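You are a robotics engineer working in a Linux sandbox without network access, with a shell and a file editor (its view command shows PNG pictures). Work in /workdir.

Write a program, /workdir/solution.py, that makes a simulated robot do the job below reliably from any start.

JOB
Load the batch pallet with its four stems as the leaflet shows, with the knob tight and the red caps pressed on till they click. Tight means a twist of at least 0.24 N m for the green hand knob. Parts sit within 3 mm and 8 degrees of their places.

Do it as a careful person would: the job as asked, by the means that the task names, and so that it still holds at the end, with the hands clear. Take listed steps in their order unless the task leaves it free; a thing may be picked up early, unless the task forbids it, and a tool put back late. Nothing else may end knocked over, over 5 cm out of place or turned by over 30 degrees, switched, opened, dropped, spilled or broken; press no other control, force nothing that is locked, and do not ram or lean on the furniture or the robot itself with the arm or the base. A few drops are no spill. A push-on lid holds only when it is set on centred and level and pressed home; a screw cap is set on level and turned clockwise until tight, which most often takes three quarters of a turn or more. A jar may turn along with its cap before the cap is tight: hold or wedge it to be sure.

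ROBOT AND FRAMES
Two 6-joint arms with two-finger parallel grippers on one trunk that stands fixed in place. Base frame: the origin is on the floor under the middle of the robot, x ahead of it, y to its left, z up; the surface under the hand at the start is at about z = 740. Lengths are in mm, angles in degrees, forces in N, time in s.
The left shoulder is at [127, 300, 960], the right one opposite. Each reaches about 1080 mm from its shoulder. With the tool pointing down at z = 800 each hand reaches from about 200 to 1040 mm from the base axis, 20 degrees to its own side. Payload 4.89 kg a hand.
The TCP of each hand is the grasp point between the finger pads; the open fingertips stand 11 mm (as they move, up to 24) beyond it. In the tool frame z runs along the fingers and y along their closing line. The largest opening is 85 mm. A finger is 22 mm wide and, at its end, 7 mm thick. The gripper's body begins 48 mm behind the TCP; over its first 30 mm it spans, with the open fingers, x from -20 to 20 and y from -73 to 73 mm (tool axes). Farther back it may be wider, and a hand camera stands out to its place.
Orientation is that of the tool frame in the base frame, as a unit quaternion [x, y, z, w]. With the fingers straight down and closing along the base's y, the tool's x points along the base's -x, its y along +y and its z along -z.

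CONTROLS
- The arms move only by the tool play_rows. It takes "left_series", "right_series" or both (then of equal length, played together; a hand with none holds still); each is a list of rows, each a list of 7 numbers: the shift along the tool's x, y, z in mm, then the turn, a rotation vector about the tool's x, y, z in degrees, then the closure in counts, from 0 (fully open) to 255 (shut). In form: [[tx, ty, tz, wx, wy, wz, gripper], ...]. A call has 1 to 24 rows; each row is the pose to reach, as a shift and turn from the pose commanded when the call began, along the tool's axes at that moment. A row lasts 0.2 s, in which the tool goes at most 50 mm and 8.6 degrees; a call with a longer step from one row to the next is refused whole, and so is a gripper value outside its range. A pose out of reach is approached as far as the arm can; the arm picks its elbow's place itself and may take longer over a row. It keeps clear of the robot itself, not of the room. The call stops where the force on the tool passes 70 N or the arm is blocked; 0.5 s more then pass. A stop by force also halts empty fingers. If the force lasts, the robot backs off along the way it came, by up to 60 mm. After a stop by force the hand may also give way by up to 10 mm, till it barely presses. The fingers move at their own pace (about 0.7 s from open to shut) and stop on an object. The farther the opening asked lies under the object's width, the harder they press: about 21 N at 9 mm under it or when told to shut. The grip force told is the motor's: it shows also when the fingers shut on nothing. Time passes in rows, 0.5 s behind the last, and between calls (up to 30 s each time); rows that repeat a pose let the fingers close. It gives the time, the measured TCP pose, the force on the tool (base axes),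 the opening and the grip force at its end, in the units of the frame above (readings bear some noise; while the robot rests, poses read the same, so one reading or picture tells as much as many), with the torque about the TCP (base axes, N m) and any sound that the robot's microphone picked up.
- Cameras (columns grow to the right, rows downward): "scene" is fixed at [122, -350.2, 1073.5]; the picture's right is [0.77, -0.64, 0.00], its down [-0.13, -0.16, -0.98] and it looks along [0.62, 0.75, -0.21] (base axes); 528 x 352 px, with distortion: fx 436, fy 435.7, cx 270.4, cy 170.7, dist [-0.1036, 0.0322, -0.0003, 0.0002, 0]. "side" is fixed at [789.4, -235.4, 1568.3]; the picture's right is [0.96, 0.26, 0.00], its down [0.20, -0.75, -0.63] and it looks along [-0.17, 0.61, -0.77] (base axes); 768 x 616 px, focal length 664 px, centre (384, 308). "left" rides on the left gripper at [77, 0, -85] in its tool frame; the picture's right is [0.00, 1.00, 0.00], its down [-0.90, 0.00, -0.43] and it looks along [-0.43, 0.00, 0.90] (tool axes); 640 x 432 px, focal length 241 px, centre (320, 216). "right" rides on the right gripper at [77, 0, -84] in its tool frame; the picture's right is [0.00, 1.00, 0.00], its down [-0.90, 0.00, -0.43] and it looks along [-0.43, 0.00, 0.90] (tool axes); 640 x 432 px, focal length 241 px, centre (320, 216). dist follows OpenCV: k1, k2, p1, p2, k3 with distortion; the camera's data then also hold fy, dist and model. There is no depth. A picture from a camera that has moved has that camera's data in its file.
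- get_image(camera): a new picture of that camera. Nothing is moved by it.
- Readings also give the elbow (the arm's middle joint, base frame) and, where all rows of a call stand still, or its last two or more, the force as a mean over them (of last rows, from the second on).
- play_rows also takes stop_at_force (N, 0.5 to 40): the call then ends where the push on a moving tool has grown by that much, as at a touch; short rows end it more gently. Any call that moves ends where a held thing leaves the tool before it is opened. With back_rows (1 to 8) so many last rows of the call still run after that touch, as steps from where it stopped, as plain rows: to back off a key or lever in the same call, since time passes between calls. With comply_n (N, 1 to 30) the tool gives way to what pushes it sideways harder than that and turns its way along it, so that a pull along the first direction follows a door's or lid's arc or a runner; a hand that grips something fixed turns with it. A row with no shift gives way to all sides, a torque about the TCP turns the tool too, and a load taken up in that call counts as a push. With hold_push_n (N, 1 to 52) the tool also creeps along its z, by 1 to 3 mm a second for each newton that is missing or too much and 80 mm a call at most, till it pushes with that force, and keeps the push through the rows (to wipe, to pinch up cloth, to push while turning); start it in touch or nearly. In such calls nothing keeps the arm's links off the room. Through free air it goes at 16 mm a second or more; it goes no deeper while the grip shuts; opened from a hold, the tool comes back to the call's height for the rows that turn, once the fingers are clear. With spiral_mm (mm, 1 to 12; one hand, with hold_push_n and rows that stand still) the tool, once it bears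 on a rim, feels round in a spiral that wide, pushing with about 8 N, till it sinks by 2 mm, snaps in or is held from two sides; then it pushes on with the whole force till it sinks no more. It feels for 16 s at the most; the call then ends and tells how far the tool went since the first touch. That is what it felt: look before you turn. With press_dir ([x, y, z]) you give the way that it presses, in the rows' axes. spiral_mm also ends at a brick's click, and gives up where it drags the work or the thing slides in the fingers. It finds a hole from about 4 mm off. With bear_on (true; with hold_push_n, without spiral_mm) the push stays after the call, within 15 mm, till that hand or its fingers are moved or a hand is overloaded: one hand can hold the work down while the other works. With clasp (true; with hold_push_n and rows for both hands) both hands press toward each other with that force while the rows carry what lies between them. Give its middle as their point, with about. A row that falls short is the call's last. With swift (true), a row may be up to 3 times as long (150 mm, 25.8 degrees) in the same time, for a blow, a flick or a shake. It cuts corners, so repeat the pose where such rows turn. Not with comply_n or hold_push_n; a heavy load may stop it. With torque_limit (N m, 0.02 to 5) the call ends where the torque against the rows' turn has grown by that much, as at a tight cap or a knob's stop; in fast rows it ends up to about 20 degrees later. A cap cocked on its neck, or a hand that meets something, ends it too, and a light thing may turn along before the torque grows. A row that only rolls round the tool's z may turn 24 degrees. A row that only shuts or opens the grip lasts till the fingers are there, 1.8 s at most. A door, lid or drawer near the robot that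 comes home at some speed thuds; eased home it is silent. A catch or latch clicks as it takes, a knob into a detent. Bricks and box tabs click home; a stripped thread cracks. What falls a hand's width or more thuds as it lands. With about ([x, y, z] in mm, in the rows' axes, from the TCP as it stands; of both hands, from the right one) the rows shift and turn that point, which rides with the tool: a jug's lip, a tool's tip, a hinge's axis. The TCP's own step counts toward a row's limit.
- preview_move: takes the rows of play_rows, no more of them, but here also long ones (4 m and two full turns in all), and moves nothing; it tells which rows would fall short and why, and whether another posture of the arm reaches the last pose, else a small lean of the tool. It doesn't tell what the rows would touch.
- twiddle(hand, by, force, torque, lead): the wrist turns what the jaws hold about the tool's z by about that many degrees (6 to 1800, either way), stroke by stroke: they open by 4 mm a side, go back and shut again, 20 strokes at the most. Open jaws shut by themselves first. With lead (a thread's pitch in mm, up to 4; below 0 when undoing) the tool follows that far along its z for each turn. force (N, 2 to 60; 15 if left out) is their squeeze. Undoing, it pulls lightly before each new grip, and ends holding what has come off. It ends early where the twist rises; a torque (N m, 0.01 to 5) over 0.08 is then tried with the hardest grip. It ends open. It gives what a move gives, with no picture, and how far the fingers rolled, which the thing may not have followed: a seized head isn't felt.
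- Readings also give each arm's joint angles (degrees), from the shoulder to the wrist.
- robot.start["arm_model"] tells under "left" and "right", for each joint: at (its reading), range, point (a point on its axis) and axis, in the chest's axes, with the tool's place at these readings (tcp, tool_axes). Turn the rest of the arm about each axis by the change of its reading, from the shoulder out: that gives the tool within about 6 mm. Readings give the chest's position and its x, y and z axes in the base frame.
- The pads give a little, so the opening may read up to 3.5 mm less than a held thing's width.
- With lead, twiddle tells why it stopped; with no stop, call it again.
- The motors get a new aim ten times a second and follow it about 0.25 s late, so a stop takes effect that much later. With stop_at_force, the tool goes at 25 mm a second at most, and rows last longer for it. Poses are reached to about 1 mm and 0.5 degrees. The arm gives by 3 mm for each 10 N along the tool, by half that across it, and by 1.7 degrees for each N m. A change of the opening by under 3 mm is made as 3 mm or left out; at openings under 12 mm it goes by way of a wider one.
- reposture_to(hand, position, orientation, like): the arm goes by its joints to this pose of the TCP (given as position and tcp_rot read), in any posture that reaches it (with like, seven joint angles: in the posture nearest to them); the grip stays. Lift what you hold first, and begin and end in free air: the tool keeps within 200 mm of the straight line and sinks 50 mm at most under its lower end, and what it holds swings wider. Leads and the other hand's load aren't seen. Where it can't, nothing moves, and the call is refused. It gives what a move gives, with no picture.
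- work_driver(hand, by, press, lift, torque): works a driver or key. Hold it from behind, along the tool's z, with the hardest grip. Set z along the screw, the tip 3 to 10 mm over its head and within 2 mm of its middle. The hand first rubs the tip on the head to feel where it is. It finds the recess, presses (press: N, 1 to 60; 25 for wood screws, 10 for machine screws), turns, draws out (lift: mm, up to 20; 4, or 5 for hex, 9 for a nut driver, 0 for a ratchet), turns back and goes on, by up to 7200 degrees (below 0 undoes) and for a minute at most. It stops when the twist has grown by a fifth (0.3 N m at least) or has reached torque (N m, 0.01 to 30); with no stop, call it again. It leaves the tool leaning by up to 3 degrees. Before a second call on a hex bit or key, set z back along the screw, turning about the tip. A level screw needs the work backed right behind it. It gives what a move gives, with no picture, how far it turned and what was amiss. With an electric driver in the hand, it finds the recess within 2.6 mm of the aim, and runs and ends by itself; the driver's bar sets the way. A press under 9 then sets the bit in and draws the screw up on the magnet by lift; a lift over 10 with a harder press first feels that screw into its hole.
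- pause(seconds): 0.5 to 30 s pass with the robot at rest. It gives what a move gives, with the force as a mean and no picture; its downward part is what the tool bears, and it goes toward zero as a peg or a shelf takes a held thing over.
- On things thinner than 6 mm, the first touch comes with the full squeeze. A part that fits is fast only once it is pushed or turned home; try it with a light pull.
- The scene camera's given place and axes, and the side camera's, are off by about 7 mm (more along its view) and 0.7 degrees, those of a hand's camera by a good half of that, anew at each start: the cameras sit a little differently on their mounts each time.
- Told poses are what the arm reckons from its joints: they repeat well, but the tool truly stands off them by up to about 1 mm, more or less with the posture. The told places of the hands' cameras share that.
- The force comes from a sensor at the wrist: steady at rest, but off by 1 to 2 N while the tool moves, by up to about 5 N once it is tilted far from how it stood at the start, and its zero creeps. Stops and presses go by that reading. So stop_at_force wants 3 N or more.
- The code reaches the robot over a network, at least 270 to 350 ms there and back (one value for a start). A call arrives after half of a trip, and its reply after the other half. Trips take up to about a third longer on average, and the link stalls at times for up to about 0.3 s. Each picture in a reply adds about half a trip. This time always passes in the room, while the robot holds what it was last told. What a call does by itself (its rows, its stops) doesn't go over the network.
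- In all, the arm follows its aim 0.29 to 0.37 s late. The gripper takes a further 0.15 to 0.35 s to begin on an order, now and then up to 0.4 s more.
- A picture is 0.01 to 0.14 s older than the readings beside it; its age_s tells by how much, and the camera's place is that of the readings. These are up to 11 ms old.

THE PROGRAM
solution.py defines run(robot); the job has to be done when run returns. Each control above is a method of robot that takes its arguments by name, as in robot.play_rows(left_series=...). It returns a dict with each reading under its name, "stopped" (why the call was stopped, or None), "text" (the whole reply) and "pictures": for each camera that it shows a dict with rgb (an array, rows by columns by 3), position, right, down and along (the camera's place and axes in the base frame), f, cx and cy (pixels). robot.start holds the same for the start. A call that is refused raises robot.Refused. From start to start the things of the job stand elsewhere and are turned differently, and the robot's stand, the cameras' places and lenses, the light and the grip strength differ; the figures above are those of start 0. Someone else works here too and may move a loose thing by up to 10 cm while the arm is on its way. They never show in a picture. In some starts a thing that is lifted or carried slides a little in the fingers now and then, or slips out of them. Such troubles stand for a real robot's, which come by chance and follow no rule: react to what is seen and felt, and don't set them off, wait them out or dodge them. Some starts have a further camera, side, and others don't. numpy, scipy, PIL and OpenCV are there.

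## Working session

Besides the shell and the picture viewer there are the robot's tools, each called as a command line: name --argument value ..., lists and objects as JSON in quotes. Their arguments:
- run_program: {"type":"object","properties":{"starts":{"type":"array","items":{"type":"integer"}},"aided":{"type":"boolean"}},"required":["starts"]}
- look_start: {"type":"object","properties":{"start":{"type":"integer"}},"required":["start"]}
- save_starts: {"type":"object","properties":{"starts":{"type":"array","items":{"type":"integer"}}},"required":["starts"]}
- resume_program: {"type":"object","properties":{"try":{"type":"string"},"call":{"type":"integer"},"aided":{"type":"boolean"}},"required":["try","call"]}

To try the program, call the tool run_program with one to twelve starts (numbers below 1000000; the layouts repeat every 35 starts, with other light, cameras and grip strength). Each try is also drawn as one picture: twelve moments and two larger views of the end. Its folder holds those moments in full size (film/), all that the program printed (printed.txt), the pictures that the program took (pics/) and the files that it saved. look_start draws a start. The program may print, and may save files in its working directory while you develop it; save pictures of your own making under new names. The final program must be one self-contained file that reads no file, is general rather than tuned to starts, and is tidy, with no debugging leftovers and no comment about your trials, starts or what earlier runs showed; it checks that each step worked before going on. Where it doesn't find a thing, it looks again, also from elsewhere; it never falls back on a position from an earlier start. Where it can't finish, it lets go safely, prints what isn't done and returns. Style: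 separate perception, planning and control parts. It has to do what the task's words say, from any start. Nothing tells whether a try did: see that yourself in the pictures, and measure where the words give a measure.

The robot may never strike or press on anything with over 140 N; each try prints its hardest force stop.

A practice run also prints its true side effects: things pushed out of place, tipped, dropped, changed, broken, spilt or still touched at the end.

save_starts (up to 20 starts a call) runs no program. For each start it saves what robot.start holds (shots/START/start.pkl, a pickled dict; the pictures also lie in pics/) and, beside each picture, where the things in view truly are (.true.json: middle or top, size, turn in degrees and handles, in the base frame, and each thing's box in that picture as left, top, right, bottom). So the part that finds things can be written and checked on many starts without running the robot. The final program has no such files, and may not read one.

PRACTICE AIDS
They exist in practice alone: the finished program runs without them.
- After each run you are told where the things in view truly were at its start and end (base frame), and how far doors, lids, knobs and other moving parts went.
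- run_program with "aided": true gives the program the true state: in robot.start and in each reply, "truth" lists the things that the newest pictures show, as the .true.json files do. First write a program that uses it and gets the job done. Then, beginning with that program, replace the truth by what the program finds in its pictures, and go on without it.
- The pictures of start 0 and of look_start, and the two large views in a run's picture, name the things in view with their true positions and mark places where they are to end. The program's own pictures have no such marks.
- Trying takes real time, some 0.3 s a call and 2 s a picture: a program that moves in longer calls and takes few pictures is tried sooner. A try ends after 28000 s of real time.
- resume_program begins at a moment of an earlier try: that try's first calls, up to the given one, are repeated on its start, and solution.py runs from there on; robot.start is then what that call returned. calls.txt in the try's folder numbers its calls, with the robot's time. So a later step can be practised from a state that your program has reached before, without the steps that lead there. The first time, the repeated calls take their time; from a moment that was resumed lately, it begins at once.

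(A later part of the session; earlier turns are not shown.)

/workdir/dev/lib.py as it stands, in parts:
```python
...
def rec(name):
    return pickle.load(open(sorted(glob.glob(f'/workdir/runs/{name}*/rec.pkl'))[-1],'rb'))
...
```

```bash
cd /workdir && cat src/c_plan.py; cat dev/harness.py dev/lib.py dev/util.py
```

```text
# =================================================================================================
# Planning: the arm's linkage, clearances, viewpoints, grasps and routes
# =================================================================================================

STAND_OFF = 58.0  # how far before a grasp, and after a release, the hand stops to look
STEEPEST_LEAN = 62.0
MARGINS = (6, 4, 2)  # room beside the fingers, from comfortable to tight
RELEASE = 9.0  # by how much the jaws open to let go


def tool_pose(position, yaw=0.0, lean=(0.0, 0.0)):
    """The tool pointing down, turned by yaw (0: camera toward the robot), then leant."""
    return shift(*position) @ turn(*lean) @ turn(z=yaw) @ FINGERS_DOWN


def lean_of(tool):
    return tilt_of(tool @ FINGERS_DOWN)


def yaw_and_lean(tool):
    """The yaw and the lean from which tool_pose builds this pose."""
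    axis = np.cross(-UP, tool[:3, 2])
    lean = axis[:2] / max(np.linalg.norm(axis), 1e-9) * lean_of(tool)
    return bearing((turn(*-lean) @ tool @ FINGERS_DOWN)[:3, 0]), lean


def raised(pose, height):
    return shift(z=height) @ pose


def backed(tool, distance=STAND_OFF):
    return tool @ shift(z=-distance)


@dataclass
class Posture:
    swing: float  # the bearing of the arm's plane
    roll: float  # the last joint's angle
    slack: float  # how much farther the arm could stretch
    forearm: np.ndarray  # the centres of the balls of Linkage.FOREARM
    wrist: np.ndarray  # the centres of the two wrist joints


class Linkage:
    """The arm's kinematics with the elbow up, from the model that the robot tells."""

    FOREARM = np.array([60, 52, 46, 46, 46, 60, 72, 72, 72, 72, 72])  # radii, from the elbow on
    WRIST = 62.0

    def __init__(self, start, side):
        model = start["arm_model"][side]
        points, axes = np.array(model["point"]) + start["chest position"], np.array(model["axis"])
        self.base = np.r_[points[0, :2], points[1, 2]]
        wrist = points[5] + axes[5] * ((points[6] - points[5]) @ axes[5])
        self.upper, self.fore = (np.linalg.norm(np.cross(points[b] - points[a], axes[1]))
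                                 for a, b in ((1, 3), (3, 4)))
        self.elbow_aside, self.wrist_aside = (np.array([points[3], wrist]) - self.base) @ axes[1]
        self.wrist_link = np.linalg.norm(wrist - points[5])
        self.tool_length = np.linalg.norm(np.add(model["tcp"], start["chest position"]) - wrist)

    def wrist(self, tool):
        return apply(tool, (0, 0, -self.tool_length))

    def solve(self, tool):
        """The posture that reaches the tool's pose, or None."""
        wrist = self.wrist(tool)
        distance = apart(wrist, self.base)
        if distance < abs(self.wrist_aside) + 60:
            return None
        swing = bearing(wrist - self.base) - np.degrees(np.arcsin(self.wrist_aside / distance))
        ahead, left = heading(swing), heading(swing + 90)
        bend_axis = np.cross(tool[:3, 2], left)
        if np.linalg.norm(bend_axis) < 0.4:
            return None
        bend_axis /= np.linalg.norm(bend_axis)
        knuckle = wrist - self.wrist_link * bend_axis
        out, up = (knuckle - self.base) @ ahead, knuckle[2] - self.base[2]
        span = np.hypot(out, up)
        if not 200 < span < self.upper + self.fore:
            return None
        rise = np.arctan2(up, out) + np.arccos(
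            (self.upper ** 2 + span ** 2 - self.fore ** 2) / (2 * self.upper * span))
        elbow = self.base + self.upper * (np.cos(rise) * ahead + np.sin(rise) * UP)
        forearm = np.linspace(elbow, knuckle - self.wrist_aside * left, len(self.FOREARM))
        roll = -np.degrees(np.arctan2(bend_axis @ tool[:3, 1], -bend_axis @ tool[:3, 0]))
        return Posture(swing, roll, self.upper + self.fore - span,
                       forearm + self.elbow_aside * left, np.array([knuckle, wrist]))

    def swung_in(self, tool, most):
        """The tool's pose once the whole arm has turned, if need be, to swing no farther left."""
        posture = self.solve(tool)
        return turned_about(self.base, turn(z=min(most - posture.swing, 0) if posture else 0)) @ tool

    def path(self, start, goal, stride=30.0):
        """Poses from start to goal: the wrist goes straight and its last joint stays in range."""
        ends = []
        for tool in (start, goal):
            yaw, lean = yaw_and_lean(tool)
            posture = self.solve(tool)
            if posture:
                yaw = posture.swing + posture.roll + wrapped(yaw - posture.swing - posture.roll)
            ends.append(np.r_[self.wrist(tool)[:2], tool[2, 3], yaw, lean])
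        change = ends[1] - ends[0]
        count = max(np.linalg.norm(goal[:3, 3] - start[:3, 3]) / stride,
                    (abs(change[3]) + np.linalg.norm(change[4:])) / 8.0, 0.5)
        poses = []
        for x, y, z, yaw, *lean in np.linspace(*ends, int(np.ceil(count)) + 1)[1:]:
            tool = tool_pose((0, 0, z), yaw, lean)
            poses.append(shift(*((x, y) - self.wrist(tool)[:2])) @ tool)
        return poses


class Relief:
    """The heights of all that stands on the table, but for the things left out."""

    def __init__(self, scene, left_out=()):
        solids = [apply(thing.pose, solid) for thing in scene.things if thing not in left_out
                  for solid in thing.shape.solids]
        tops = np.zeros(MAP_SHAPE, np.float32)
        for solid in sorted(solids, key=lambda points: points[:, 2].max()):
            outline = cv2.convexHull(np.column_stack(cells(solid)[::-1]))
            cv2.fillConvexPoly(tops, outline, float(solid[:, 2].max()))
        self.grown = {0: np.maximum(tops, scene.table + scene.floor.heights)}

    def overlap(self, points, margin):
        """How far the points must rise to clear all that lies within the margin beside them."""
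        if margin not in self.grown:
            self.grown[margin] = cv2.dilate(self.grown[0], round_brush(margin))
        return float(np.max(self.grown[margin][cells(points)] - points[:, 2]))


@dataclass
class Grasp:
    held: np.ndarray  # the part's pose in the tool frame
    width: float
    rest: np.ndarray  # how the part is turned when this grasp sets it down
    opening: float = 85.0  # that of the jaws as they come
    direct: bool = False  # whether the part can go to its seat in this grasp


def make_grasp(part, grip, side, slant):
    """The grasp that comes at this slant from the part's top, or None if the pads get no hold.

    The pads cover as much of the grip as they can while they stay above the table, both as the
    part lies now and as it will be set down.
    """
    rotation = turn(z=side) @ turn(y=slant) @ FINGERS_DOWN
    upright = abs(slant) <= STEEPEST_LEAN
    rest = np.eye(4) if upright else turn(y=-90 * np.sign(slant)) @ turn(z=-side)
    middle, half = (grip.low + grip.high) / 2 * UP, (grip.high - grip.low) / 2
    tips = np.array(list(product(np.arange(-12, 13), [0], half - np.arange(0, 20, 0.5))))
    corners = np.array(list(product((-1, 1), (-1, 1), [0]))) * (PAD_HALF_WIDTH, grip.width / 2 + 12, 0)
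    reached = middle + apply(rotation, tips[:, None] + corners)
    for up, floor in ((part.pose[2, :3], -np.inf), (rest[2, :3], grip.floor if upright else -np.inf)):
        above = np.all(reached @ up >= max((part.shape.skin @ up).min() + 1, floor), axis=1)
        tips, reached = tips[above], reached[above]
    axis = np.linspace(-half, half, 15)[:, None] * rotation[2, :3] - tips[:, None]
    inside = np.clip(np.minimum(PAD_HALF_WIDTH - abs(axis[..., 0]), -axis[..., 2]), 0, 3)
    cover = inside.mean(axis=1) / 3 * 2 * half - 0.05 * abs(tips[:, 0])
    if not len(cover) or cover.max() < 2.0:
        return None
    tool = shift(*middle) @ rotation @ shift(*tips[cover.argmax()] - fingertip(grip.width) * UP)
    if hand_shape(round(grip.width)).depth(apply(inverse(tool), part.shape.skin)).max() > 0.7:
        return None
    return Grasp(inverse(tool), grip.width, rest)


class Planner:
    """Chooses poses and routes for one arm in the scene as it is known."""

    SIGHT = turn(y=-20)[:3, 2]  # the line of sight, in the tool frame, on which things are viewed
    LEANS = [(0.0, 0.0)] + [tuple(angle * heading(way)[:2])
                            for angle in (15, 30, 45) for way in range(0, 360, 45)]

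    def __init__(self, linkage, scene):
        self.linkage, self.scene = linkage, scene

    def reaches(self, tool, spare=1.0):
        """Tells whether the arm gets there within its joints' ranges and clear of the shelf."""
        posture = self.linkage.solve(tool)
        if not posture or posture.slack < 6 * spare or abs(posture.roll) > 172 - 6 * spare:
            return False
        camera = apply(tool, CAMERA_MOUNT[:3, 3])
        if np.any(np.linalg.norm(posture.forearm - camera, axis=1) < Linkage.FOREARM + 35):
            return False
        centres = np.vstack([posture.forearm, posture.wrist, tool[:3, 3], camera])
        radii = np.r_[Linkage.FOREARM, Linkage.WRIST, Linkage.WRIST, 75, 35]
        return bool(np.all(self.scene.shelf_distance(centres) > radii + 6 + 8 * spare))

    def has_room(self, relief, tool, gap, margin):
        """Tells whether the hand fits there, and the arm can come and go."""
        if (relief.overlap(apply(tool, hand_shape(round(gap)).skin), margin) > -0.5
                or relief.overlap(apply(tool, HAND_BODY.skin), 10) > -6
                or not all(map(self.reaches, (tool, backed(tool), raised(tool, 100))))):
            return False
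        return relief.overlap(self.linkage.solve(tool).wrist, 50) < -Linkage.WRIST

    def awkwardness(self, tool):
        return lean_of(tool) + 0.04 * abs(wrapped(yaw_and_lean(tool)[0] - 10))

    def viewpoint(self, target, distance, yaw=0.0):
        """A pose from which the camera sees the target, turned as near to that yaw as may be."""
        relief = Relief(self.scene)
        options = product(range(-180, 180, 20), self.LEANS)
        for extra, lean in sorted(options, key=lambda o: 0.4 * abs(o[0]) + np.hypot(*o[1])):
            rotation = tool_pose((0, 0, 0), yaw + extra, lean)
            sight = apply(rotation, CAMERA_MOUNT[:3, 3] + distance * self.SIGHT)
            tool = shift(*(target - sight)) @ rotation
            if self.has_room(relief, raised(tool, -15), 85, 16) and self.reaches(tool):
                return tool
        return None

    def route(self, start, goal, gap, load=None):
        """Poses from start to goal over all that is in the way; a load is carried low."""
        relief = Relief(self.scene, [load] if load else [])
        points = np.vstack([hand_shape(round(gap)).skin, HAND_BODY.skin])[::3]
        if load:
            points = np.vstack([points, apply(inverse(start) @ load.pose, load.shape.skin)])
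        beside, above = (16, 14) if load else (30, 25)
        low = self.scene.table + Floor.CLUTTER
        centre = tool_pose((*(self.linkage.base[:2] + (560, -130)), self.scene.table + 160))
        ways = [[]] + [[self.linkage.swung_in(end, most) for end in (start, goal)] for most in (20, 12, 0)]
        for way in ways + [[ways[2][0], centre, ways[2][1]]]:
            stops = [start, *way, goal]
            level = [start] + [pose for leg in zip(stops, stops[1:]) for pose in self.linkage.path(*leg)]
            heights = np.array([pose[2, 3] for pose in level])
            needed = heights + above + [max(relief.overlap(moved, beside), low - moved[:, 2].min())
                                        for moved in (apply(pose, points) for pose in level)]
            steps = abs(np.subtract.outer(*[np.arange(len(level))] * 2))
            needed = np.max(needed - 25 * np.maximum(steps - 1, 0), axis=1)
            poses = [raised(pose, max(lift, 0)) for pose, lift in zip(level, needed - heights)]
            if all(self.reaches(pose, spare=0) for pose in poses[2:]):
                return poses[:1] + poses + poses[-1:] + [goal]
        return None

    def best_put(self, part, grasp, places):
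        """Of the poses that the part may end in, the one that suits the hand best, or None."""
        relief, back = Relief(self.scene, [part]), inverse(grasp.held)
        for margin in MARGINS:
            for group in places:
                for place in sorted(group, key=lambda pose: self.awkwardness(pose @ back)):
                    if self.has_room(relief, place @ back, grasp.width + RELEASE, margin):
                        return place
        return None

    def onto_seat(self, part, grasp, seat):
        yaws = range(0, 360, 180 if part.kind.oblong else 5)
        return self.best_put(part, grasp, [[self.scene.pose_of(seat) @ turn(z=yaw) for yaw in yaws]])

    def onto_table(self, part, grasp):
        """A roomy place where a plumb hand gets at the part; a lying one gets its top to the robot."""
        table = self.scene.table
        taken = (Relief(self.scene, [part]).grown[0] > table + 1) | ~self.scene.floor.bare
        room = cv2.distanceTransform(np.uint8(~taken), cv2.DIST_L2, 5) * CELL
        spots = self.linkage.base[:2] + list(product(range(400, 741, 20), range(-340, 161, 20)))
        merit = np.minimum(room[cells(spots)], 75) - 0.05 * np.hypot(*(spots - part.middle[:2]).T)
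        chosen = []
        for spot in spots[np.argsort(-merit)]:
            if (len(chosen) < 4 and all(apart(spot, other) > 60 for other in chosen)
                    and all(self.reaches(tool_pose((*spot, table + z)), 2) for z in (20, 90, 190))):
                chosen.append(spot)
        rotations = [turn(z=yaw) @ grasp.rest for yaw in range(0, 360, 20)]
        rotations = [rotation for rotation in rotations if rotation[2, 2] > 0.5 or rotation[0, 2] < -0.7]
        return self.best_put(part, grasp, [
            [resting(part.kind, rotation, (*spot, table)) for rotation in rotations]
            for spot in chosen if room[cells(spot)] > part.shape.radius + 12])

    def grasp_options(self, part):
        """The (rank, grip, side, slant) of the ways to come at the part, the handiest first.

        Rank 0 is straight from the part's top and rank 1 aslant, both by the grip that suits the
        seat. Rank 2 can still stand the part up on the table, and rank 3 only lay it down.
        """
        options = []
        for index, grip in enumerate(part.kind.grips):
            for side, slant in product(grip.sides, range(-150, 151, 10)):
                tool = part.pose @ turn(z=side) @ turn(y=slant) @ FINGERS_DOWN
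                if lean_of(tool) > STEEPEST_LEAN or abs(tool[2, 1]) > 0.45:
                    continue
                lying = abs(slant) > STEEPEST_LEAN
                rank = 3 if lying else 2 if index or (slant and part.kind is KNOB) else int(slant != 0)
                cost = (self.awkwardness(tool) + 100 * abs(tool[2, 1]) + 15 * index
                        + max(lean_of(tool), abs(abs(slant) - 90 * lying))
                        + 4 * (part.kind.oblong and side % 180 > 0))
                options.append((cost, (rank, grip, side, slant)))
        return [option for _, option in sorted(options, key=lambda item: item[0])]

    def grasp(self, part, seat):
        """The best grasp to take the part to its seat or, failing that, to a better rest."""
        options, relief, made, puts = self.grasp_options(part), Relief(self.scene, [part]), {}, {}
        for worst, margin, (rank, grip, side, slant) in product(range(4), MARGINS, options):
            if rank > worst:
                continue
            if (grip, side, slant) not in made:
                made[grip, side, slant] = make_grasp(part, grip, side, slant)
            grasp, opening, direct = made[grip, side, slant], grip.width + 2 * margin + 5, worst < 2
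            if not grasp or not self.has_room(relief, part.pose @ inverse(grasp.held), opening, margin):
                continue
            key = direct, grip, slant, side if part.kind.oblong else 0
            if key not in puts:
                puts[key] = self.onto_seat(part, grasp, seat) if direct else self.onto_table(part, grasp)
            if puts[key] is not None:
                return replace(grasp, opening=opening, direct=direct)
        return None

    def choice(self, seat):
        """The loose part that is best taken for the seat, with its grasp; that may be None."""
        parts = sorted((thing for thing in self.scene.loose if thing.kind is seat.kind),
                       key=lambda part: apart(part.middle, self.scene.pallet.middle))
        best = parts[0], None
        for part in parts:
            grasp = self.grasp(part, seat)
            if grasp and grasp.direct:
                return part, grasp
            if grasp and not best[1]:
                best = part, grasp
        return best


# ---- development harness (not part of the final program) ----
import pickle as _pk, traceback as _tb, time as _time
class _Rec:
    def __init__(s, robot, replay=None):
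        s._r = robot; s.log = []; s.Refused = robot.Refused; s.start = robot.start; s._replay = list(replay or [])
        if replay: s.start = s._replay.pop(0)[2]
        s.log.append(('start', {}, s.start))
    def __getattr__(s, name):
        def call(**kw):
            if s._replay:
                n, k, r = s._replay.pop(0)
                assert n == name, ('replay differs', len(s.log), n, name)
            else:
                try: r = getattr(s._r, name)(**kw)
                except s.Refused as e: r = ('refused', str(e))
            s.log.append((name, kw, r))
            if isinstance(r, tuple): raise s.Refused(r[1])
            return r
        return call
_out = open('log.txt', 'w') if not globals().get('OFFLINE') else None
def _fmt(x):
    if isinstance(x, Match): return f'{x.share:.2f}/{x.count}'
    if isinstance(x, (np.ndarray, tuple)): return '[' + ' '.join(str(_fmt(y)) for y in x) + ']'
    if isinstance(x, (float, np.floating)): return f'{x:.1f}' if abs(x) > 2 else f'{x:.2f}'
    return x
def dbg(*a):
    print(f'[{len(REC.log)-1}]' if REC else '', *map(_fmt, a), file=_out, flush=True)
REC = None
_run = run
def run(robot):
    global REC
    replay = None
    if RESUME: replay = _pk.load(open(f'/workdir/runs/{RESUME[0]}/rec.pkl', 'rb'))[:RESUME[1] + 1]
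    REC = _Rec(robot, replay)
    t0 = _time.process_time()
    try: _run(REC)
    except Exception: dbg(_tb.format_exc()); print(_tb.format_exc()[-600:])
    finally:
        dbg('cpu', _time.process_time() - t0)
        _pk.dump(REC.log, open('rec.pkl', 'wb'))
import sys; sys.path.insert(0,'/workdir/dev')
from util import *
for _f in ('a_base','b_see','b2_find','b3_track','c_plan','d_control'): exec(compile(open(f'/workdir/src/{_f}.py').read(),f'/workdir/src/{_f}.py','exec'))
def dbg(*a): print(*[np.round(x, 2) if isinstance(x, (np.ndarray, float)) else x for x in a])
import glob
def rec(name):
    return pickle.load(open(sorted(glob.glob(f'/workdir/runs/{name}*/rec.pkl'))[-1],'rb'))
def views_of(log,mount):
    out=[];gap=85
    for i,(n,k,r) in enumerate(log):
        if isinstance(r,tuple): continue
        gap=r.get('left_finger_gap',gap)
        if n=='get_image' and k['camera']=='left':
            v=View(r['pictures']['left'],mount,gap); v.call=i; v.rgb=np.asarray(r["pictures"]["left"]["rgb"]); out.append(v)
    return out
def draw(v,things,others=(),size=400,full=False,pad=1.2):
    uv=np.vstack([v.outline([t],others)[1] for t in things]) if things else np.zeros((0,2))
    img=v.rgb
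    if full or not len(uv):
        im=img.copy()
        for q in uv: im[int(round(q[1])),int(round(q[0]))]=(0,255,255)
        return im
    c=(uv.max(0)+uv.min(0))/2; half=(uv.max(0)-uv.min(0)).max()/2*pad+3
    im=crop(img,c,half,size).copy()
    for q in (uv-c)*size/2/half+size/2: cv2.circle(im,(int(q[0]*16),int(q[1]*16)),14,(0,255,255),-1,cv2.LINE_AA,4)
    return im
import numpy as np, cv2, pickle
def proj(p,X):
    d=np.asarray(X,float)-p['position']
    z=d@p['along']
    return np.stack([p['cx']+p['f']*(d@p['right'])/z,p['cy']+p['f']*(d@p['down'])/z],-1)
def grid(ims,n):
    h=max(i.shape[0] for i in ims); w=max(i.shape[1] for i in ims)
    ims=[np.pad(i,((0,h-i.shape[0]),(0,w-i.shape[1]),(0,0))) for i in ims]
    while len(ims)%n: ims.append(np.zeros_like(ims[0]))
    return np.vstack([np.hstack(ims[i:i+n]) for i in range(0,len(ims),n)])
def crop(img,c,half,size):
    s=size/(2*half)
    M=np.array([[s,0,size/2-s*c[0]],[0,s,size/2-s*c[1]]])
    return cv2.warpAffine(img,M,(size,size),flags=cv2.INTER_CUBIC)
def save(f,rgb): cv2.imwrite(f,np.ascontiguousarray(rgb[:,:,::-1]))
def ortho(p,z,x0,x1,y0,y1,res=1.0):
    xs=np.arange(x1,x0,-res); ys=np.arange(y1,y0,-res)
    X,Y=np.meshgrid(xs,ys,indexing='ij')
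    P=np.stack([X,Y,np.full_like(X,z)],-1)
    uv=proj(p,P).astype(np.float32)-.5
    uv[((P-p['position'])@p['along'])<10]=-99
    return cv2.remap(p['rgb'],uv[...,0],uv[...,1],cv2.INTER_LINEAR)
def truth(i):
    import glob,json
    T={}
    for f in glob.glob(f'/workdir/shots/{i}/pics/*.true.json'):
        for t in json.load(open(f))['things']: T[(t['name'],tuple(t['centre']))]=t
    return list(T.values())
```

```bash
cd /workdir && cat src/b2_find.py
```

```text
# =================================================================================================
# Perception: the scene, and finding things in it
# =================================================================================================

STATION_EDGE = -150.0  # to the right of this lies the neighbour's work


class Floor:
    """Where the table is bare, and where something unknown covers it."""

    CLUTTER = 28.0  # the height allowed for trays and the like
    RAMP = 1.9  # the slope allowed for what closes off the table at the back: leaflet and wall

    def __init__(self, views=(), table=0.0, things=()):
        self.bare, self.covered = np.zeros((2, *MAP_SHAPE), bool)
        for view in views:
            uncovered, ground = view.uncovered(things), view.coloured("ground")
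            inner = cv2.erode(np.uint8(ground), np.ones((3, 3), np.uint8)) > 0
            bare = np.uint8(view.on_map(uncovered & inner, table))
            self.bare |= cv2.morphologyEx(bare, cv2.MORPH_OPEN, round_brush(4)) > 0
            self.covered |= view.on_map(uncovered & ~ground, table) > 0
        self.open, self.heights = self.layout()

    def layout(self):
        """Two maps: the open part of the table, and the heights that unknown things may have."""
        solid = cv2.morphologyEx(np.uint8(self.covered & ~self.bare), cv2.MORPH_OPEN, round_brush(4))
        _, labels, stats, _ = cv2.connectedComponentsWithStats(np.uint8(self.bare))
        wood = self.bare & (stats[labels, cv2.CC_STAT_AREA] > 0.2 * self.bare.sum())
        before, behind = np.cumsum(wood, axis=0) == 0, np.cumsum(wood[::-1], axis=0)[::-1] == 0
        far = np.cumsum(wood, axis=0) > 0.5 * wood.sum(axis=0)
        _, labels = cv2.connectedComponents(solid * (far | behind))
        backdrop = np.isin(labels, labels[behind & (solid > 0)])
        depth = np.cumsum(np.cumsum(backdrop, axis=0) > 0, axis=0) * CELL
        top = cv2.erode(np.uint8(~before & (depth == 0)), round_brush(6)) > 0
        return top, np.float32(np.maximum(self.CLUTTER * solid, np.minimum(self.RAMP * depth, 400)))


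class Scene:
    """All that is known of the workplace."""

    def __init__(self):
        self.table = 740.5
        self.floor = Floor()
        self.shelf = None  # the corner of the shelf that stands to the left of the arm
        self.pallet = None
        self.seats = leaflet_seats()
        self.loose = []

    @property
    def assembly(self):
        """The pallet and the parts that are in their seats."""
        return [thing for thing in [self.pallet] + [seat.part for seat in self.seats] if thing]

    @property
    def things(self):
        return self.assembly + self.loose

    def pose_of(self, seat):
        """Where the seat's part belongs: on the part that it goes on, as that was seen to sit."""
        pose = self.pallet.pose @ seat.pose
        if seat.base:
            base = seat.base.part
            point = apply(base.pose, (0, 0, seat.pose[2, 3] - seat.base.pose[2, 3]))
            pose = placed(*point[:2], pose[2, 3], base.yaw)
        return pose

    def missing(self):
        """The kinds of which fewer parts are known than the seats need, with the shortfall."""
        return Counter(seat.kind for seat in self.seats) - Counter(thing.kind for thing in self.things)

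    def crowds(self, thing):
        """Tells whether the thing would take up room that a known one has."""
        skin = apply(thing.pose, thing.shape.skin)
        return any(np.mean(other.shape.depth(apply(inverse(other.pose), skin)) > -1) > 0.3
                   for other in self.things if other is not thing)

    def shelf_distance(self, points):
        if self.shelf is None:
            return np.full(len(points), np.inf)
        return np.hypot(np.maximum(points[:, 0] - self.shelf[0], 0),
                        np.maximum(self.shelf[1] - points[:, 1], 0))


def find_shelf(views):
    """The near corner of the shelf's upright, or None.

    Each face of the upright has a row of slots, and only on the row's true vertical line do the
    views agree about their pattern.
    """
    xs, ys, zs = np.arange(-20, 420, 2.0), np.arange(500, 800, 2.0), np.arange(640, 960, 4.0)
    agreement = np.zeros((len(xs), len(ys)), np.float32)
    brightness = [np.ascontiguousarray(view.tint[..., 2]) for view in views]
    for index, x in enumerate(xs):
        points = np.stack(np.broadcast_arrays(x, ys[:, None], zs), axis=-1)
        patterns = []
        for view, image in zip(views, brightness):
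            line = cv2.remap(image, np.float32(view.project(points)), None, cv2.INTER_LINEAR,
                             borderValue=np.nan)
            pattern = line[:, 4:-4] - (line[:, :-8] + line[:, 8:]) / 2
            patterns.append(np.clip(np.nan_to_num(pattern), -0.5, 0.5))
        agreement[index] = np.min([np.mean(a * b, axis=1) for a, b in combinations(patterns, 2)], axis=0)
    agreement = cv2.dilate(agreement, np.ones((3, 3), np.uint8))
    both_rows = agreement[:-10, :-10] + agreement[10:, 10:]
    row, column = np.unravel_index(cv2.blur(both_rows, (3, 3)).argmax(), both_rows.shape)
    dbg('shelf', both_rows.max(), agreement[row, column], agreement[row + 10, column + 10])
    return np.array([xs[row + 10], ys[column]]) if both_rows.max() > 0.1 else None


def wood_tint(views, table):
    """How the bare table looks: the commonest tint of its middle."""
    grid = np.array(list(product(range(450, 760, 5), range(0, 800, 5), [table])))
    tints = []
    for view in views:
        pixels = view.project(grid)
        columns, rows = np.int32(pixels[view.framed(pixels)].T)
        tints.append(view.tint[rows, columns][view.uncovered(())[rows, columns]])
    return np.median(np.vstack(tints), axis=0)


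def votes(views, masks, z, things):
    """For each cell of the map at height z, the share of the views whose mask shows there."""
    uncovered = [view.uncovered(things) for view in views]
    shown = sum(view.on_map(free, z) for view, free in zip(views, uncovered))
    hits = sum(view.on_map(mask & free, z) for view, mask, free in zip(views, masks, uncovered))
    return hits / np.maximum(shown, min(2, len(views)))


def standing_out(share, radius, surround):
    """By how much the map's mean within the radius exceeds that in the ring round it."""
    outer, inner = np.float32(round_brush(surround)), np.float32(round_brush(radius))
    inner = np.pad(inner, (len(outer) - len(inner)) // 2)
    return cv2.filter2D(share, -1, inner / inner.sum() - (outer - inner) / (outer - inner).sum())


def nearest_views(views, point, count=4):
    showing = [view for view in views if view.shows(np.array([point]))[0]]
    return sorted(showing, key=lambda view: np.linalg.norm(view.eye - point))[:count]


def find_pallet(views, table):
    """The pallet, turned as its peg hole tells, or None."""
    solid = votes(views, [~view.coloured("ground") for view in views], table + PALLET_TOP, ())
    roundness = standing_out(solid, PALLET_RADIUS - 1, PALLET_RADIUS + 25)
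    centre = MAP_ORIGIN + CELL * np.array(np.unravel_index(roundness.argmax(), MAP_SHAPE))
    views = nearest_views(views, (*centre, table + PALLET_TOP), 3)
    if roundness.max() < 0.55 or not views:
        return None
    poses = [placed(*centre, table, yaw) for yaw in range(0, 90, 5)]
    pallet, match = seek(PALLET, poses, shifts_within(12), views, reaches=(6, 4, 2.5, 1.5))
    dbg('pallet', roundness.max(), match)
    return pallet


def calibrate(pallet, close, overview):
    """Fits the camera's mount together with the pallet, and tells whether that worked."""
    camera = close[0].camera if close else None
    if len(close) < 2:
        return False
    match = fit([pallet], close + nearest_views(overview, pallet.middle, 6), (), (5, 5, 0, 0, 0, 10),
                reaches=(9, 7, 5, 3, 2, 1.5), mount_spread=(6, 6, 6, 1, 1, 1))
    turn_to_peg_hole(pallet, close)
    dbg('calib', match, as_step(inverse(CAMERA_MOUNT) @ camera.mount), pallet.pose[:3, 3], pallet.yaw)
    if not match.sure:
        camera.mount = CAMERA_MOUNT
    return match.sure


def turn_to_peg_hole(pallet, views):
    """Of the four quarter turns that suit the pockets, takes the one with a dark spot at the hole."""
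    def darkness(pose):
        total = 0.0
        for view, (radius, sign) in product(views, ((1.0, -1), (2.5, -1), (6.5, 2))):
            pixels = view.project(apply(pose @ PEG_HOLE, ring(radius, 0, 2)[0]))
            shades = cv2.remap(view.tint, np.float32([pixels]), None, cv2.INTER_LINEAR,
                               borderMode=cv2.BORDER_REPLICATE)[0, :, 2]
            total += sign * np.median(shades) * view.shows(apply(pose @ PEG_HOLE, [(0, 0, 0)]))[0]
        return total

    dbg('hole', np.array([darkness(pallet.pose @ turn(z=yaw)) for yaw in range(0, 360, 90)]))
    pallet.pose = max((pallet.pose @ turn(z=yaw) for yaw in range(0, 360, 90)), key=darkness)


def likely_spots(kind, views, scene):
    """Points on the table or the pallet where the kind's colour stands out, the best first."""
    masks = [view.coloured(kind.colour) for view in views]
    narrow, wide = np.sort(np.ptp(kind.shape.skin[:, :2], axis=0)) / 2
    deck = cv2.circle(np.zeros(MAP_SHAPE, np.uint8), np.int32(cells(scene.pallet.middle)[::-1]),
                      round(PALLET_RADIUS / CELL), 1, -1) > 0
    spots = []
    for level, region, known in ((scene.table, scene.floor.open & ~deck, scene.things),
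                                 (scene.table + PALLET_TOP, deck, scene.things[1:])):
        share = votes(views, masks, level + 8, known)
        tape = cv2.morphologyEx(share, cv2.MORPH_OPEN, np.ones((round(170 / CELL), 1), np.uint8))
        score = standing_out(share - tape, narrow, wide + 14)
        peaks = region & (score > 0.2) & (score == cv2.dilate(score, round_brush(wide + 8)))
        spots += [(score[tuple(index)], np.r_[MAP_ORIGIN + CELL * index, level])
                  for index in np.argwhere(peaks)]
    return [spot for _, spot in sorted(spots, key=lambda item: -item[0]) if spot[1] > STATION_EDGE]


def rest_poses(kind, tumbles, point):
    """Poses of a part that rests at the point in one of these ways, at every yaw that matters."""
    poses = []
    for tumble in tumbles:
        on_axis = abs(tumble[2, 2]) > 0.9
        period = 360 if not on_axis else 180 if kind.oblong else 1
        poses += [resting(kind, turn(z=yaw) @ tumble, point) for yaw in range(0, period, 12)]
    return poses


def identify(kind, spot, views, others, reach):
    """The part of this kind that best explains the views about the spot, and its Match."""
    upright, tumbled = [np.eye(4)], list(kind.tumbles)
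    results = [seek(kind, rest_poses(kind, upright, spot), shifts_within(reach), views, others)]
    if results[0][1].share > 0.8:
        tumbled, spot = [t for t in tumbled if t is ON_HEAD], np.r_[results[0][0].middle[:2], spot[2]]
    else:
        reach = max(reach, 0.85 * kind.shape.radius)
    for tumble in tumbled:
        results.append(seek(kind, rest_poses(kind, [tumble], spot), shifts_within(reach), views,
                            others, tries=3))
    dbg('   identify', kind.name, spot, [(round(m.share, 2), m.count) for t, m in results])
    return max(results, key=lambda result: result[1].merit if result[1].count else -np.inf)


def find_parts(scene, views):
    """Adds the missing parts that the views show for sure; returns points worth a closer look."""
    doubts = []
    for kind in sorted(scene.missing(), key=lambda kind: (kind is STEM, -kind.shape.radius)):
        unsure = []
        for spot in likely_spots(kind, views, scene)[:10 + 4 * scene.missing()[kind]]:
            near = nearest_views(views, spot + 10 * UP)
            if near and scene.missing()[kind]:
                thing, match = identify(kind, spot, near, scene.things, 10)
                if match.sure and not scene.crowds(thing):
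                    scene.loose.append(thing)
                elif match.share > 0.45:
                    unsure.append((match.merit, thing.middle))
        unsure.sort(key=lambda doubt: -doubt[0])
        doubts += [point for _, point in unsure[:2 * scene.missing()[kind]]]
    return doubts
```

```bash
cd /workdir && ls runs | tail -5; ls runs/017_start24; grep -n "" runs/017_start24/log.txt | sed -n '1,400p' | grep -v "identify" | awk -F: '{ $1=""; print }' | sed -n '45,190p' | cut -c1-150
```

```text
016_start32
016_start34
016_start4
016_start8
017_start24
calls.txt
film
film.png
log.txt
pics
printed.txt
rec.pkl
solution.py
 [91] insert nest [-57.9 [0.48 0.30]]
 [93]    assembly 0.95/729 [0.21 0.17 0.15 0.00 0.00 0.07]
 [93]    in hand 0.92/142 [-0.00 1.07 -0.10] [0.06 -0.08 -0.37]
 [96]    assembly 0.91/848 [0.12 -0.23 0.07 0.00 0.00 0.03]
 [96]    in hand 0.94/142 [0.00 -0.15 -0.12] [0.12 0.01 -0.08]
 [98] peck [0.00 0.00 0.00] [-0.32 0.15 0.54] [0.1, 0.3, 0.8] None
 [98] short 0.54
 [101]    assembly 0.98/861 [0.13 0.11 -0.00 0.00 0.00 -0.02]
 [101]    sits nest 1.00/117 [-0.40 -0.02 0.41 -1.33 -0.18 -179.7] 0.47 0.85
 [101] pick stem [566.6 250.0 780.4] [-16.8 [-0.00 -0.00]] 29 True
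 [104]    part stem 0.93/109 [-0.39 0.35 0.00 0.00 0.00 0.88]
 [107] grip 12.2 41.8 [0.5, 0.5, 0.3]
 [108]    in hand 0.93/126 [0.00 0.01 -0.13] [-0.16 -0.18 -0.00]
 [108] insert stem [31.3 [0.00 -0.01]]
 [111]    assembly 0.96/741 [-0.29 -0.06 -0.14 0.00 0.00 0.03]
 [111]    sits nest 1.00/64 [-0.23 -0.09 0.07 0.21 0.05 0.02] 0.27 0.22
 [111]    in hand 0.87/126 [0.00 0.12 -0.25] [0.02 0.12 -0.04]
 [113] peck [0.00 0.00 0.00] [0.32 -0.16 9.8] [-0.1, 1.1, 0.1] None
 [113] short 9.8
 [116] peck [0.80 0.00 0.00] [0.72 0.74 0.48] [0.0, 1.3, 0.9] None
 [116] short 0.48
 [119]    assembly 0.96/728 [-0.03 0.09 -0.24 0.00 0.00 -0.05]
 [119]    sits stem 0.90/95 [0.34 -0.06 0.04 0.19 0.39 0.43] 0.65 0.43
 [119] pick stem [767.3 314.1 780.4] [54.9 [0.00 -0.00]] 29 True
 [122]    part stem 0.82/108 [-0.24 -0.01 0.00 0.00 0.00 -0.40]
 [125] grip 12.2 41.7 [0.1, 0.9, 0.5]
 [126]    in hand 0.80/129 [0.00 0.20 -1.67] [-0.06 -0.14 -0.01]
 [126] insert stem [-59.7 [-0.17 -0.11]]
 [128]    assembly 0.97/488 [0.25 0.11 0.46 0.00 0.00 -0.03]
 [128]    sits nest 1.00/66 [0.20 -0.12 0.72 0.25 -0.20 -179.1] 0.75 0.93
 [128]    in hand 0.94/146 [0.00 -0.26 -0.59] [0.00 -0.02 -0.20]
 [131]    assembly 0.97/489 [-0.03 0.15 0.01 0.00 0.00 -0.02]
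 [131]    sits nest 1.00/64 [0.15 -0.08 0.19 0.45 -0.14 -179.2] 0.22 0.76
 [131]    in hand 0.95/131 [0.00 0.02 -0.04] [0.01 -0.08 -0.04]
 [133] peck [0.00 0.00 0.00] [-0.34 0.31 -0.08] [0.1, 0.6, 1.2] None
 [133] short -0.08
 [136]    assembly 0.96/642 [0.01 -0.24 0.08 0.00 0.00 0.16]
 [136]    sits stem 0.93/95 [-0.24 0.05 -0.07 -0.11 -0.12 -0.53] 0.36 0.53
 [136] pick stem [779.1 242.5 780.4] [-53.9 [-0.00 -0.00]] 29 True
 [139]    part stem 0.84/108 [-0.19 0.11 0.00 0.00 0.00 0.06]
 [142] grip 12.2 42.4 [0.2, 0.6, 0.3]
 [143]    in hand 0.92/131 [-0.00 0.32 -1.62] [0.44 -0.38 -0.01]
 [143] insert stem [29.9 [0.16 -0.28]]
 [146]    assembly 0.93/578 [-0.27 -0.09 -0.23 0.00 0.00 -0.16]
 [146]    sits nest 0.89/74 [0.40 -0.06 0.30 -0.13 0.14 -0.19] 0.52 0.19
 [146]    in hand 0.88/130 [-0.00 0.38 -0.67] [0.05 0.12 0.21]
 [148] peck [0.00 0.00 0.00] [0.54 0.21 9.2] [0.2, 0.3, 1.4] None
 [148] short 9.2
 [151] peck [0.80 0.00 0.00] [0.64 0.41 9.1] [-0.1, 0.3, 0.5] None
 [151] short 9.1
 [154] peck [-0.80 0.00 0.00] [-0.66 0.01 9.9] [0.4, 0.5, 1.0] None
 [154] short 9.9
 [157] peck [0.00 0.80 0.00] [-0.26 0.91 9.9] [0.8, 0.4, 1.0] None
 [157] short 9.9
 [160] peck [-0.00 -0.80 0.00] [-0.16 -1.29 9.7] [0.4, 0.2, 0.8] None
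 [160] short 9.7
 [163]    assembly 0.93/555 [-0.00 -0.01 -0.02 0.00 0.00 0.04]
 [163]    sits nest 1.00/64 [0.19 -0.01 0.41 0.08 0.15 -0.60] 0.47 0.60
 [163]    in hand 0.87/128 [-0.00 0.89 0.21] [0.07 0.06 0.57]
 [165] peck [1.60 0.00 0.00] [1.21 0.48 8.9] [-0.1, 0.5, 1.4] None
 [165] short 8.9
 [168] peck [-1.60 0.00 0.00] [-1.59 -0.12 9.3] [0.6, 0.1, 1.1] None
 [168] short 9.3
 [171] peck [0.00 1.60 0.00] [0.21 1.68 9.2] [0.2, 0.2, 0.9] None
 [171] short 9.2
 [174] peck [-0.00 -1.60 0.00] [0.21 -1.92 9.3] [-0.2, 0.2, 0.8] None
 [174] short 9.3
 [175] TROUBLE the stem didn't go into its seat
 [181]    assembly 0.88/1907 [0.25 0.01 -0.04 0.00 0.00 0.01]
 [181]    sits nest 0.91/166 [-0.03 0.07 0.18 0.26 -0.43 -0.11] 0.21 0.50
 [181]    sits nest 0.84/154 [0.33 0.02 0.05 -0.45 0.61 179.9] 0.29 0.48
 [181]    sits nest 0.98/237 [0.05 -0.09 -0.05 -0.16 0.17 -0.44] 0.11 0.44
 [181]    sits nest 0.91/194 [0.12 0.13 -0.38 -0.21 0.42 -179.6] 0.41 0.43
 [181]    sits stem 0.94/232 [0.26 -0.47 -0.06 -0.07 0.16 -0.42] 0.57 0.42
 [181]    sits stem 0.82/247 [-0.09 -0.12 0.15 -0.07 0.06 -0.74] 0.18 0.74
 [181] insert stem [29.0 [0.78 -1.39]]
 [184]    assembly 0.93/545 [-0.17 0.06 0.02 0.00 0.00 -0.00]
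 [184]    sits nest 1.00/64 [0.20 -0.07 0.35 -0.04 0.05 -0.48] 0.41 0.48
 [184]    in hand 0.91/126 [-0.00 0.27 0.51] [0.05 0.04 0.10]
 [186] peck [0.00 0.00 0.00] [0.49 -0.40 8.9] [0.3, -0.1, 1.4] None
 [186] short 8.9
 [189] peck [0.80 0.00 0.00] [0.69 0.40 8.8] [0.0, 0.4, 0.8] None
 [189] short 8.8
 [192] peck [-0.80 0.00 0.00] [-0.81 -0.20 9.1] [0.3, 0.0, 0.5] None
 [192] short 9.1
 [195] peck [0.00 0.80 0.00] [-0.41 1.10 8.9] [0.2, 0.4, 1.0] None
 [195] short 8.9
 [198] peck [-0.00 -0.80 0.00] [-0.11 -1.30 9.1] [0.0, 0.4, 1.0] None
 [198] short 9.1
 [201]    assembly 0.94/565 [0.35 -0.33 0.11 0.00 0.00 0.02]
 [201]    sits nest 1.00/64 [0.17 -0.08 0.40 -0.00 0.24 -0.19] 0.46 0.24
 [201]    in hand 0.88/129 [-0.00 0.91 -0.09] [0.08 -0.00 0.54]
 [203] peck [1.60 0.00 0.00] [1.51 0.23 8.0] [-0.1, 0.2, 1.2] None
 [203] short 8.0
 [206] peck [-1.60 0.00 0.00] [-0.99 0.13 8.4] [0.3, 0.3, 0.9] None
 [206] short 8.4
 [209] peck [0.00 1.60 0.00] [0.31 1.43 -1.47] [0.3, 0.0, 0.9] None
 [209] short -1.47
 [212]    assembly 0.89/721 [-0.37 0.20 -0.21 0.00 0.00 0.06]
 [212]    sits stem 0.85/96 [0.27 -0.14 -0.50 -0.10 -0.54 0.13] 0.52 0.54
 [212] pick stem [751.6 52.9 780.4] [72.1 [0.00 -0.00]] 29 True
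 [215]    part stem 0.86/107 [-0.04 0.09 0.00 0.00 0.00 -0.16]
 [218] grip 12.2 41.7 [-0.1, 0.0, 0.7]
 [219]    in hand 0.86/127 [-0.00 0.20 1.66] [-0.32 0.35 -0.01]
 [219] insert stem [-56.3 [-0.17 -0.11]]
 [222]    assembly 0.95/896 [0.41 -0.01 0.23 0.00 0.00 0.01]
 [222]    sits nest 1.00/65 [0.04 -0.02 0.19 -0.06 0.34 -179.5] 0.21 0.50
 [222]    in hand 0.93/127 [-0.00 -0.07 -0.11] [0.01 0.04 -0.20]
 [224] peck [0.00 0.00 0.00] [0.59 -0.01 10.3] [-0.1, -0.1, 1.2] None
 [224] short 10.3
 [227] peck [0.80 0.00 0.00] [0.99 -0.01 10.1] [-0.2, 0.0, 1.1] None
 [227] short 10.1
 [230] peck [-0.80 0.00 0.00] [-0.91 0.19 0.23] [-0.1, 0.3, 1.5] None
 [230] short 0.23
 [233]    assembly 0.93/868 [-0.06 -0.15 -0.14 0.00 0.00 0.06]
 [233]    sits stem 0.89/95 [0.40 0.33 0.32 -0.31 0.15 -179.4] 0.68 0.57
 [233] pick disc [709.8 603.2 750.1] [14.7 [0.00 -0.00]] 47 True
 [236]    part disc 0.88/267 [-0.29 0.12 0.00 0.00 0.00 -0.57]
 [239] grip 30.0 41.6 [0.0, 0.2, 0.3]
 [240]    in hand 0.88/289 [-0.00 -0.54 -0.10] [-0.06 0.00 -0.34]
 [240] insert disc [-3.5 [0.03 0.54]]
 [242]    assembly 0.91/501 [-0.23 0.22 0.11 0.00 0.00 -0.00]
 [242]    in hand 0.88/290 [0.00 0.19 -0.08] [0.02 -0.04 -0.20]
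 [245]    assembly 0.92/569 [0.04 -0.06 0.16 0.00 0.00 0.03]
 [245]    in hand 0.88/290 [0.00 -0.03 -0.07] [0.00 0.02 -0.00]
 [248] peck [0.00 0.00 0.00] [0.14 0.06 0.78] [0.2, 0.3, 1.0] None
 [248] short 0.78
 [251]    assembly 0.91/906 [-0.02 0.09 -0.05 0.00 0.00 -0.12]
 [251]    sits disc 0.87/246 [0.01 -0.06 0.70 0.23 -0.06 -50.2] 0.71 0.23
 [251] pick washer [734.3 691.0 744.1] [15.1 [0.00 -0.00]] 41 True
 [254]    part washer 0.99/89 [-0.05 0.01 0.00 0.00 0.00 -0.04]
 [257] grip 23.9 41.6 [-0.1, 0.2, 0.7]
 [258]    in hand 0.92/89 [-0.00 -0.87 0.01] [-0.14 -0.14 -0.01]
 [258] insert washer [-3.4 [0.05 0.87]]
 [260]    assembly 0.93/829 [-0.01 -0.18 -0.04 0.00 0.00 0.02]
 [260]    in hand 0.82/89 [-0.00 -0.53 -0.07] [0.00 0.02 -0.16]
 [263]    assembly 0.92/857 [-0.05 0.21 -0.05 0.00 0.00 0.04]
 [263]    in hand 0.85/89 [0.00 0.08 -0.09] [0.01 -0.02 0.09]
 [266] peck [0.00 0.00 0.00] [0.45 0.10 0.43] [0.2, 0.5, 1.1] None
 [266] short 0.43
 [269]    assembly 0.91/926 [0.14 0.10 0.07 0.00 0.00 -0.07]
 [269]    sits washer 0.85/67 [0.54 -0.03 0.23 0.15 -0.32 -50.2] 0.57 0.34
 [269] pick knob [490.3 569.6 751.6] [15.0 [0.00 -0.00]] 49 True
 [272]    part knob 0.88/133 [-0.26 0.23 0.00 0.00 0.00 -0.06]
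 [275] grip 31.9 42.1 [0.0, 0.3, 0.4]
 [276]    in hand 0.96/137 [0.00 -0.11 0.01] [-0.04 -0.03 0.01]
```

```bash
cd /workdir && cat > /tmp/s.py <<'E'
exec(open('/workdir/dev/lib.py').read())
log=rec('017_start24')
for i in list(range(281,312)):
    n,k,r=log[i]
    if n=='get_image': print(i,'img'); continue
    rows=k.get('left_series')
    print(i,n,{a:b for a,b in k.items() if a not in('left_series','press_dir','hand')}, (len(rows),np.round(rows[-1],1).tolist()) if rows else '', r['left_position'],r['left_ft_force'],r['left_ft_torque'],r['left_finger_gap'],(r['stopped'] or '')[:90],r.get('heard'))
E
python3 /tmp/s.py; cat runs/017_start24/printed.txt | head; sed -n '/insert knob/,/TROUBLE/p' runs/017_start24/log.txt | cut -c1-220
```

```text
281 img
282 play_rows {} (1, [-0.1, 0.3, 13.2, -0.0, 0.2, 0.0, 255.0]) [546.8, 412.8, 853.1] [0.0, 0.4, -0.1] [-0.05, -0.01, 0.01] 31.9  None
283 play_rows {'stop_at_force': 4.0} (17, [-0.1, -0.0, 19.7, 0.0, 0.0, -0.0, 255.0]) [547.2, 412.6, 846.8] [-0.1, 0.0, 0.1] [-0.08, -0.02, 0.02] 31.9 stopped in row 8 (left hand): the force on the tool changed by as much as was asked; the c None
284 twiddle {'by': 720, 'force': 20, 'torque': 0.33, 'lead': 1.25}  [547.7, 412.6, 846.2] [0.1, 0.2, 0.3] [-0.02, 0.0, 0.01] 47.5  None
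285 play_rows {} (1, [0.0, 0.0, 0.0, 0.0, 0.0, 0.0, 132.0]) [546.7, 413.3, 846.2] [0.4, 0.3, -0.2] [-0.04, 0.04, 0.0] 40.7  None
286 play_rows {} (2, [0.1, 0.4, 0.0, 0.2, -0.1, 11.7, 132.0]) [546.6, 413.3, 846.1] [0.7, 0.3, 0.3] [-0.04, 0.1, 0.01] 40.7  None
287 play_rows {} (1, [0.0, 0.0, 0.0, 0.0, 0.0, 0.0, 255.0]) [546.6, 413.1, 846.2] [0.2, -0.9, 0.3] [-0.01, 0.01, 0.0] 31.2  None
288 twiddle {'by': 720, 'force': 20, 'torque': 0.33, 'lead': 1.25}  [547.4, 413.0, 844.6] [0.0, -0.1, 0.1] [0.03, -0.01, 0.0] 47.1  None
289 play_rows {} (1, [0.0, 0.0, 0.0, 0.0, 0.0, 0.0, 132.0]) [547.4, 413.0, 844.5] [0.2, 0.4, 0.1] [-0.04, 0.01, 0.0] 41.0  None
290 play_rows {} (1, [-0.2, -0.1, 0.0, -0.9, -0.1, -0.1, 132.0]) [548.1, 412.6, 844.3] [-0.1, 0.2, 0.2] [-0.01, -0.01, 0.0] 41.0  None
291 play_rows {} (1, [0.0, 0.0, 0.0, 0.0, 0.0, 0.0, 255.0]) [548.0, 412.8, 844.6] [0.1, 1.4, 0.2] [0.01, 0.02, 0.02] 30.8  None
292 twiddle {'by': 720, 'force': 20, 'torque': 0.33, 'lead': 1.25}  [547.3, 413.2, 842.6] [0.3, 0.3, 0.5] [-0.04, 0.03, 0.0] 47.1  None
293 play_rows {} (1, [0.0, 0.0, 0.0, 0.0, 0.0, 0.0, 132.0]) [547.3, 413.2, 842.6] [0.1, 0.2, 0.4] [-0.01, -0.01, 0.0] 41.0  None
294 play_rows {} (1, [-0.3, -0.3, 0.0, -0.9, 0.3, -0.2, 132.0]) [548.1, 412.5, 842.9] [0.1, 0.2, 0.1] [-0.02, 0.0, -0.01] 41.0  None
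295 play_rows {} (1, [0.0, 0.0, 0.0, 0.0, 0.0, 0.0, 255.0]) [548.1, 412.6, 842.9] [0.1, 0.7, 0.5] [-0.01, 0.02, -0.01] 30.8  None
296 twiddle {'by': 720, 'force': 20, 'torque': 0.33, 'lead': 1.25}  [547.4, 412.5, 842.6] [0.3, 0.4, 0.1] [-0.04, 0.03, 0.0] 46.7 the twist at the wrist rose to the torque asked for None
297 play_rows {} (1, [0.0, 0.0, 0.0, 0.0, 0.0, 0.0, 132.0]) [547.4, 412.5, 842.6] [0.4, 0.2, 0.2] [-0.02, 0.04, 0.0] 40.7  None
298 play_rows {} (9, [0.3, 0.3, 0.0, 0.2, 0.2, -66.6, 132.0]) [547.6, 412.9, 842.7] [0.2, 0.2, -0.1] [-0.03, 0.01, 0.0] 41.0  None
299 play_rows {} (1, [0.0, 0.0, 0.0, 0.0, 0.0, 0.0, 255.0]) [547.6, 412.8, 842.7] [0.3, -0.8, 0.2] [-0.08, -0.01, -0.02] 31.5  None
300 play_rows {'torque_limit': 0.33} (20, [0.0, 0.0, 0.0, -0.0, -0.0, 24.0, 255.0]) [547.2, 412.8, 842.7] [-0.7, 0.9, 0.4] [-0.07, 0.04, -0.44] 31.5 stopped in row 3 (left hand): the torque grew by the amount asked; the commanded pose is n None
301 play_rows {} (1, [0.0, 0.0, 0.0, 0.0, 0.0, 0.0, 132.0]) [547.3, 412.8, 842.7] [0.1, 0.3, 0.2] [-0.03, 0.01, 0.01] 41.0  None
302 play_rows {} (2, [0.0, 0.0, -58.0, 0.0, 0.0, -0.0, 132.0]) [547.0, 412.6, 900.9] [0.2, 0.3, -0.6] [-0.03, 0.02, 0.0] 41.0  None
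303 img
304 play_rows {} (1, [0.0, 0.0, 0.0, 0.0, 0.0, 0.0, 153.0]) [547.1, 412.5, 900.9] [0.2, 0.1, -0.1] [-0.01, 0.01, 0.0] 34.6  None
305 play_rows {} (10, [-143.6, -53.2, 75.1, -0.1, 0.2, -15.3, 153.0]) [691.4, 358.4, 826.6] [0.2, 0.5, 0.6] [-0.05, 0.01, 0.01] 34.6  None
306 img
307 play_rows {} (1, [0.3, 0.3, 4.1, 0.1, -0.0, -0.1, 153.0]) [691.4, 359.4, 822.6] [0.3, 0.0, 0.1] [0.01, 0.02, 0.01] 34.6  None
308 play_rows {'stop_at_force': 4.0} (14, [0.0, 0.0, 54.0, 0.0, 0.0, 0.0, 153.0]) [690.7, 359.1, 768.6] [-0.1, 0.2, 0.6] [-0.01, -0.03, 0.02] 34.6  None
309 play_rows {} (1, [0.0, 0.0, 0.0, 0.0, 0.0, 0.0, 255.0]) [690.5, 359.2, 768.6] [0.0, 0.3, 0.7] [-0.03, -0.02, 0.02] 16.7  None
310 img
311 play_rows {} (9, [70.7, 104.3, -121.6, -0.0, 0.1, -16.0, 255.0]) [594.5, 440.9, 889.7] [0.2, 0.2, 0.4] [-0.01, 0.01, 0.0] 16.7  None
Looking again: the stem didn't go into its seat.
Looking again: the arm fell short of a pose.
Looking again: the arm fell short of a pose.
Looking again: the arm fell short of a pose.
Looking again: the arm fell short of a pose.
Looking again: the arm fell short of a pose.
Looking again: the arm fell short of a pose.
Looking again: the arm fell short of a pose.
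Looking again: the arm fell short of a pose.
Looking again: the arm fell short of a pose.
[276] insert knob [11.6 [-0.02 0.10]]
[278]    assembly 0.92/844 [-0.13 -0.17 0.04 0.00 0.00 0.10]
[278]    in hand 0.96/136 [0.00 0.11 -0.00] [-0.03 -0.01 0.06]
[281]    assembly 0.92/874 [0.29 0.26 -0.15 0.00 0.00 -0.02]
[281]    in hand 0.95/136 [-0.00 -0.22 0.01] [-0.02 0.02 -0.05]
[283] peck [0.00 0.00 0.00] [-0.18 -0.31 8.2] [-0.1, 0.0, 0.1] None
[283] short 8.2
[284] twiddle None 720.0 [0.22 -0.33 7.6] [11.7 [0.22 0.14]] 47.5
[288] twiddle None 720.0 [-0.18 -0.43 6.0] [-0.11 [-0.92 0.12]] 47.1
[292] twiddle None 720.0 [0.06 -0.34 4.0] [-0.23 [-0.92 -0.34]] 47.1
[296] twiddle the twist at the wrist rose to the torque asked for 97.0 [-0.25 -0.63 4.0] [-66.6 [0.07 -0.32]] 46.7
[300] trial twist stopped in row 3 (left hand): the torque grew by the amount asked; the commanded pose is now the measured one [-0.07, 0.04, -0.44]
[303]    assembly 0.92/962 [-0.23 -0.12 -0.02 0.00 0.00 -0.11]
[303]    sits knob 0.90/133 [-0.72 0.40 1.50 -0.02 -0.10 -34.9] 1.72 0.10
[303] pick cap [690.5 359.3 748.7] [15.0 [0.00 -0.00]] 34 True
[306]    part cap 0.98/57 [0.01 0.08 0.00 0.00 0.00 -0.00]
[309] grip 16.7 42.0 [0.0, 0.3, 0.7]
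[310]    in hand 0.98/43 [-0.00 0.01 0.00] [0.31 0.01 -0.06]
[310] insert cap [31.0 [0.00 -0.01]]
[313]    assembly 0.91/1001 [-0.06 -0.10 -0.02 0.00 0.00 0.03]
[313]    sits stem 0.96/94 [0.02 -0.06 0.03 0.24 0.03 0.11] 0.23 0.24
[313]    in hand 1.00/43 [-0.00 -0.11 -0.00] [0.09 0.00 -0.15]
[315] peck [0.00 0.00 0.00] [-0.04 -0.02 0.72] [0.2, 0.2, 1.4] None
[315] short 0.72
[316] press 23.0 None snap [595.3 442.2 862.2] [-4.7, -0.7, 21.8]
[318] TROUBLE the arm fell short of a pose
```

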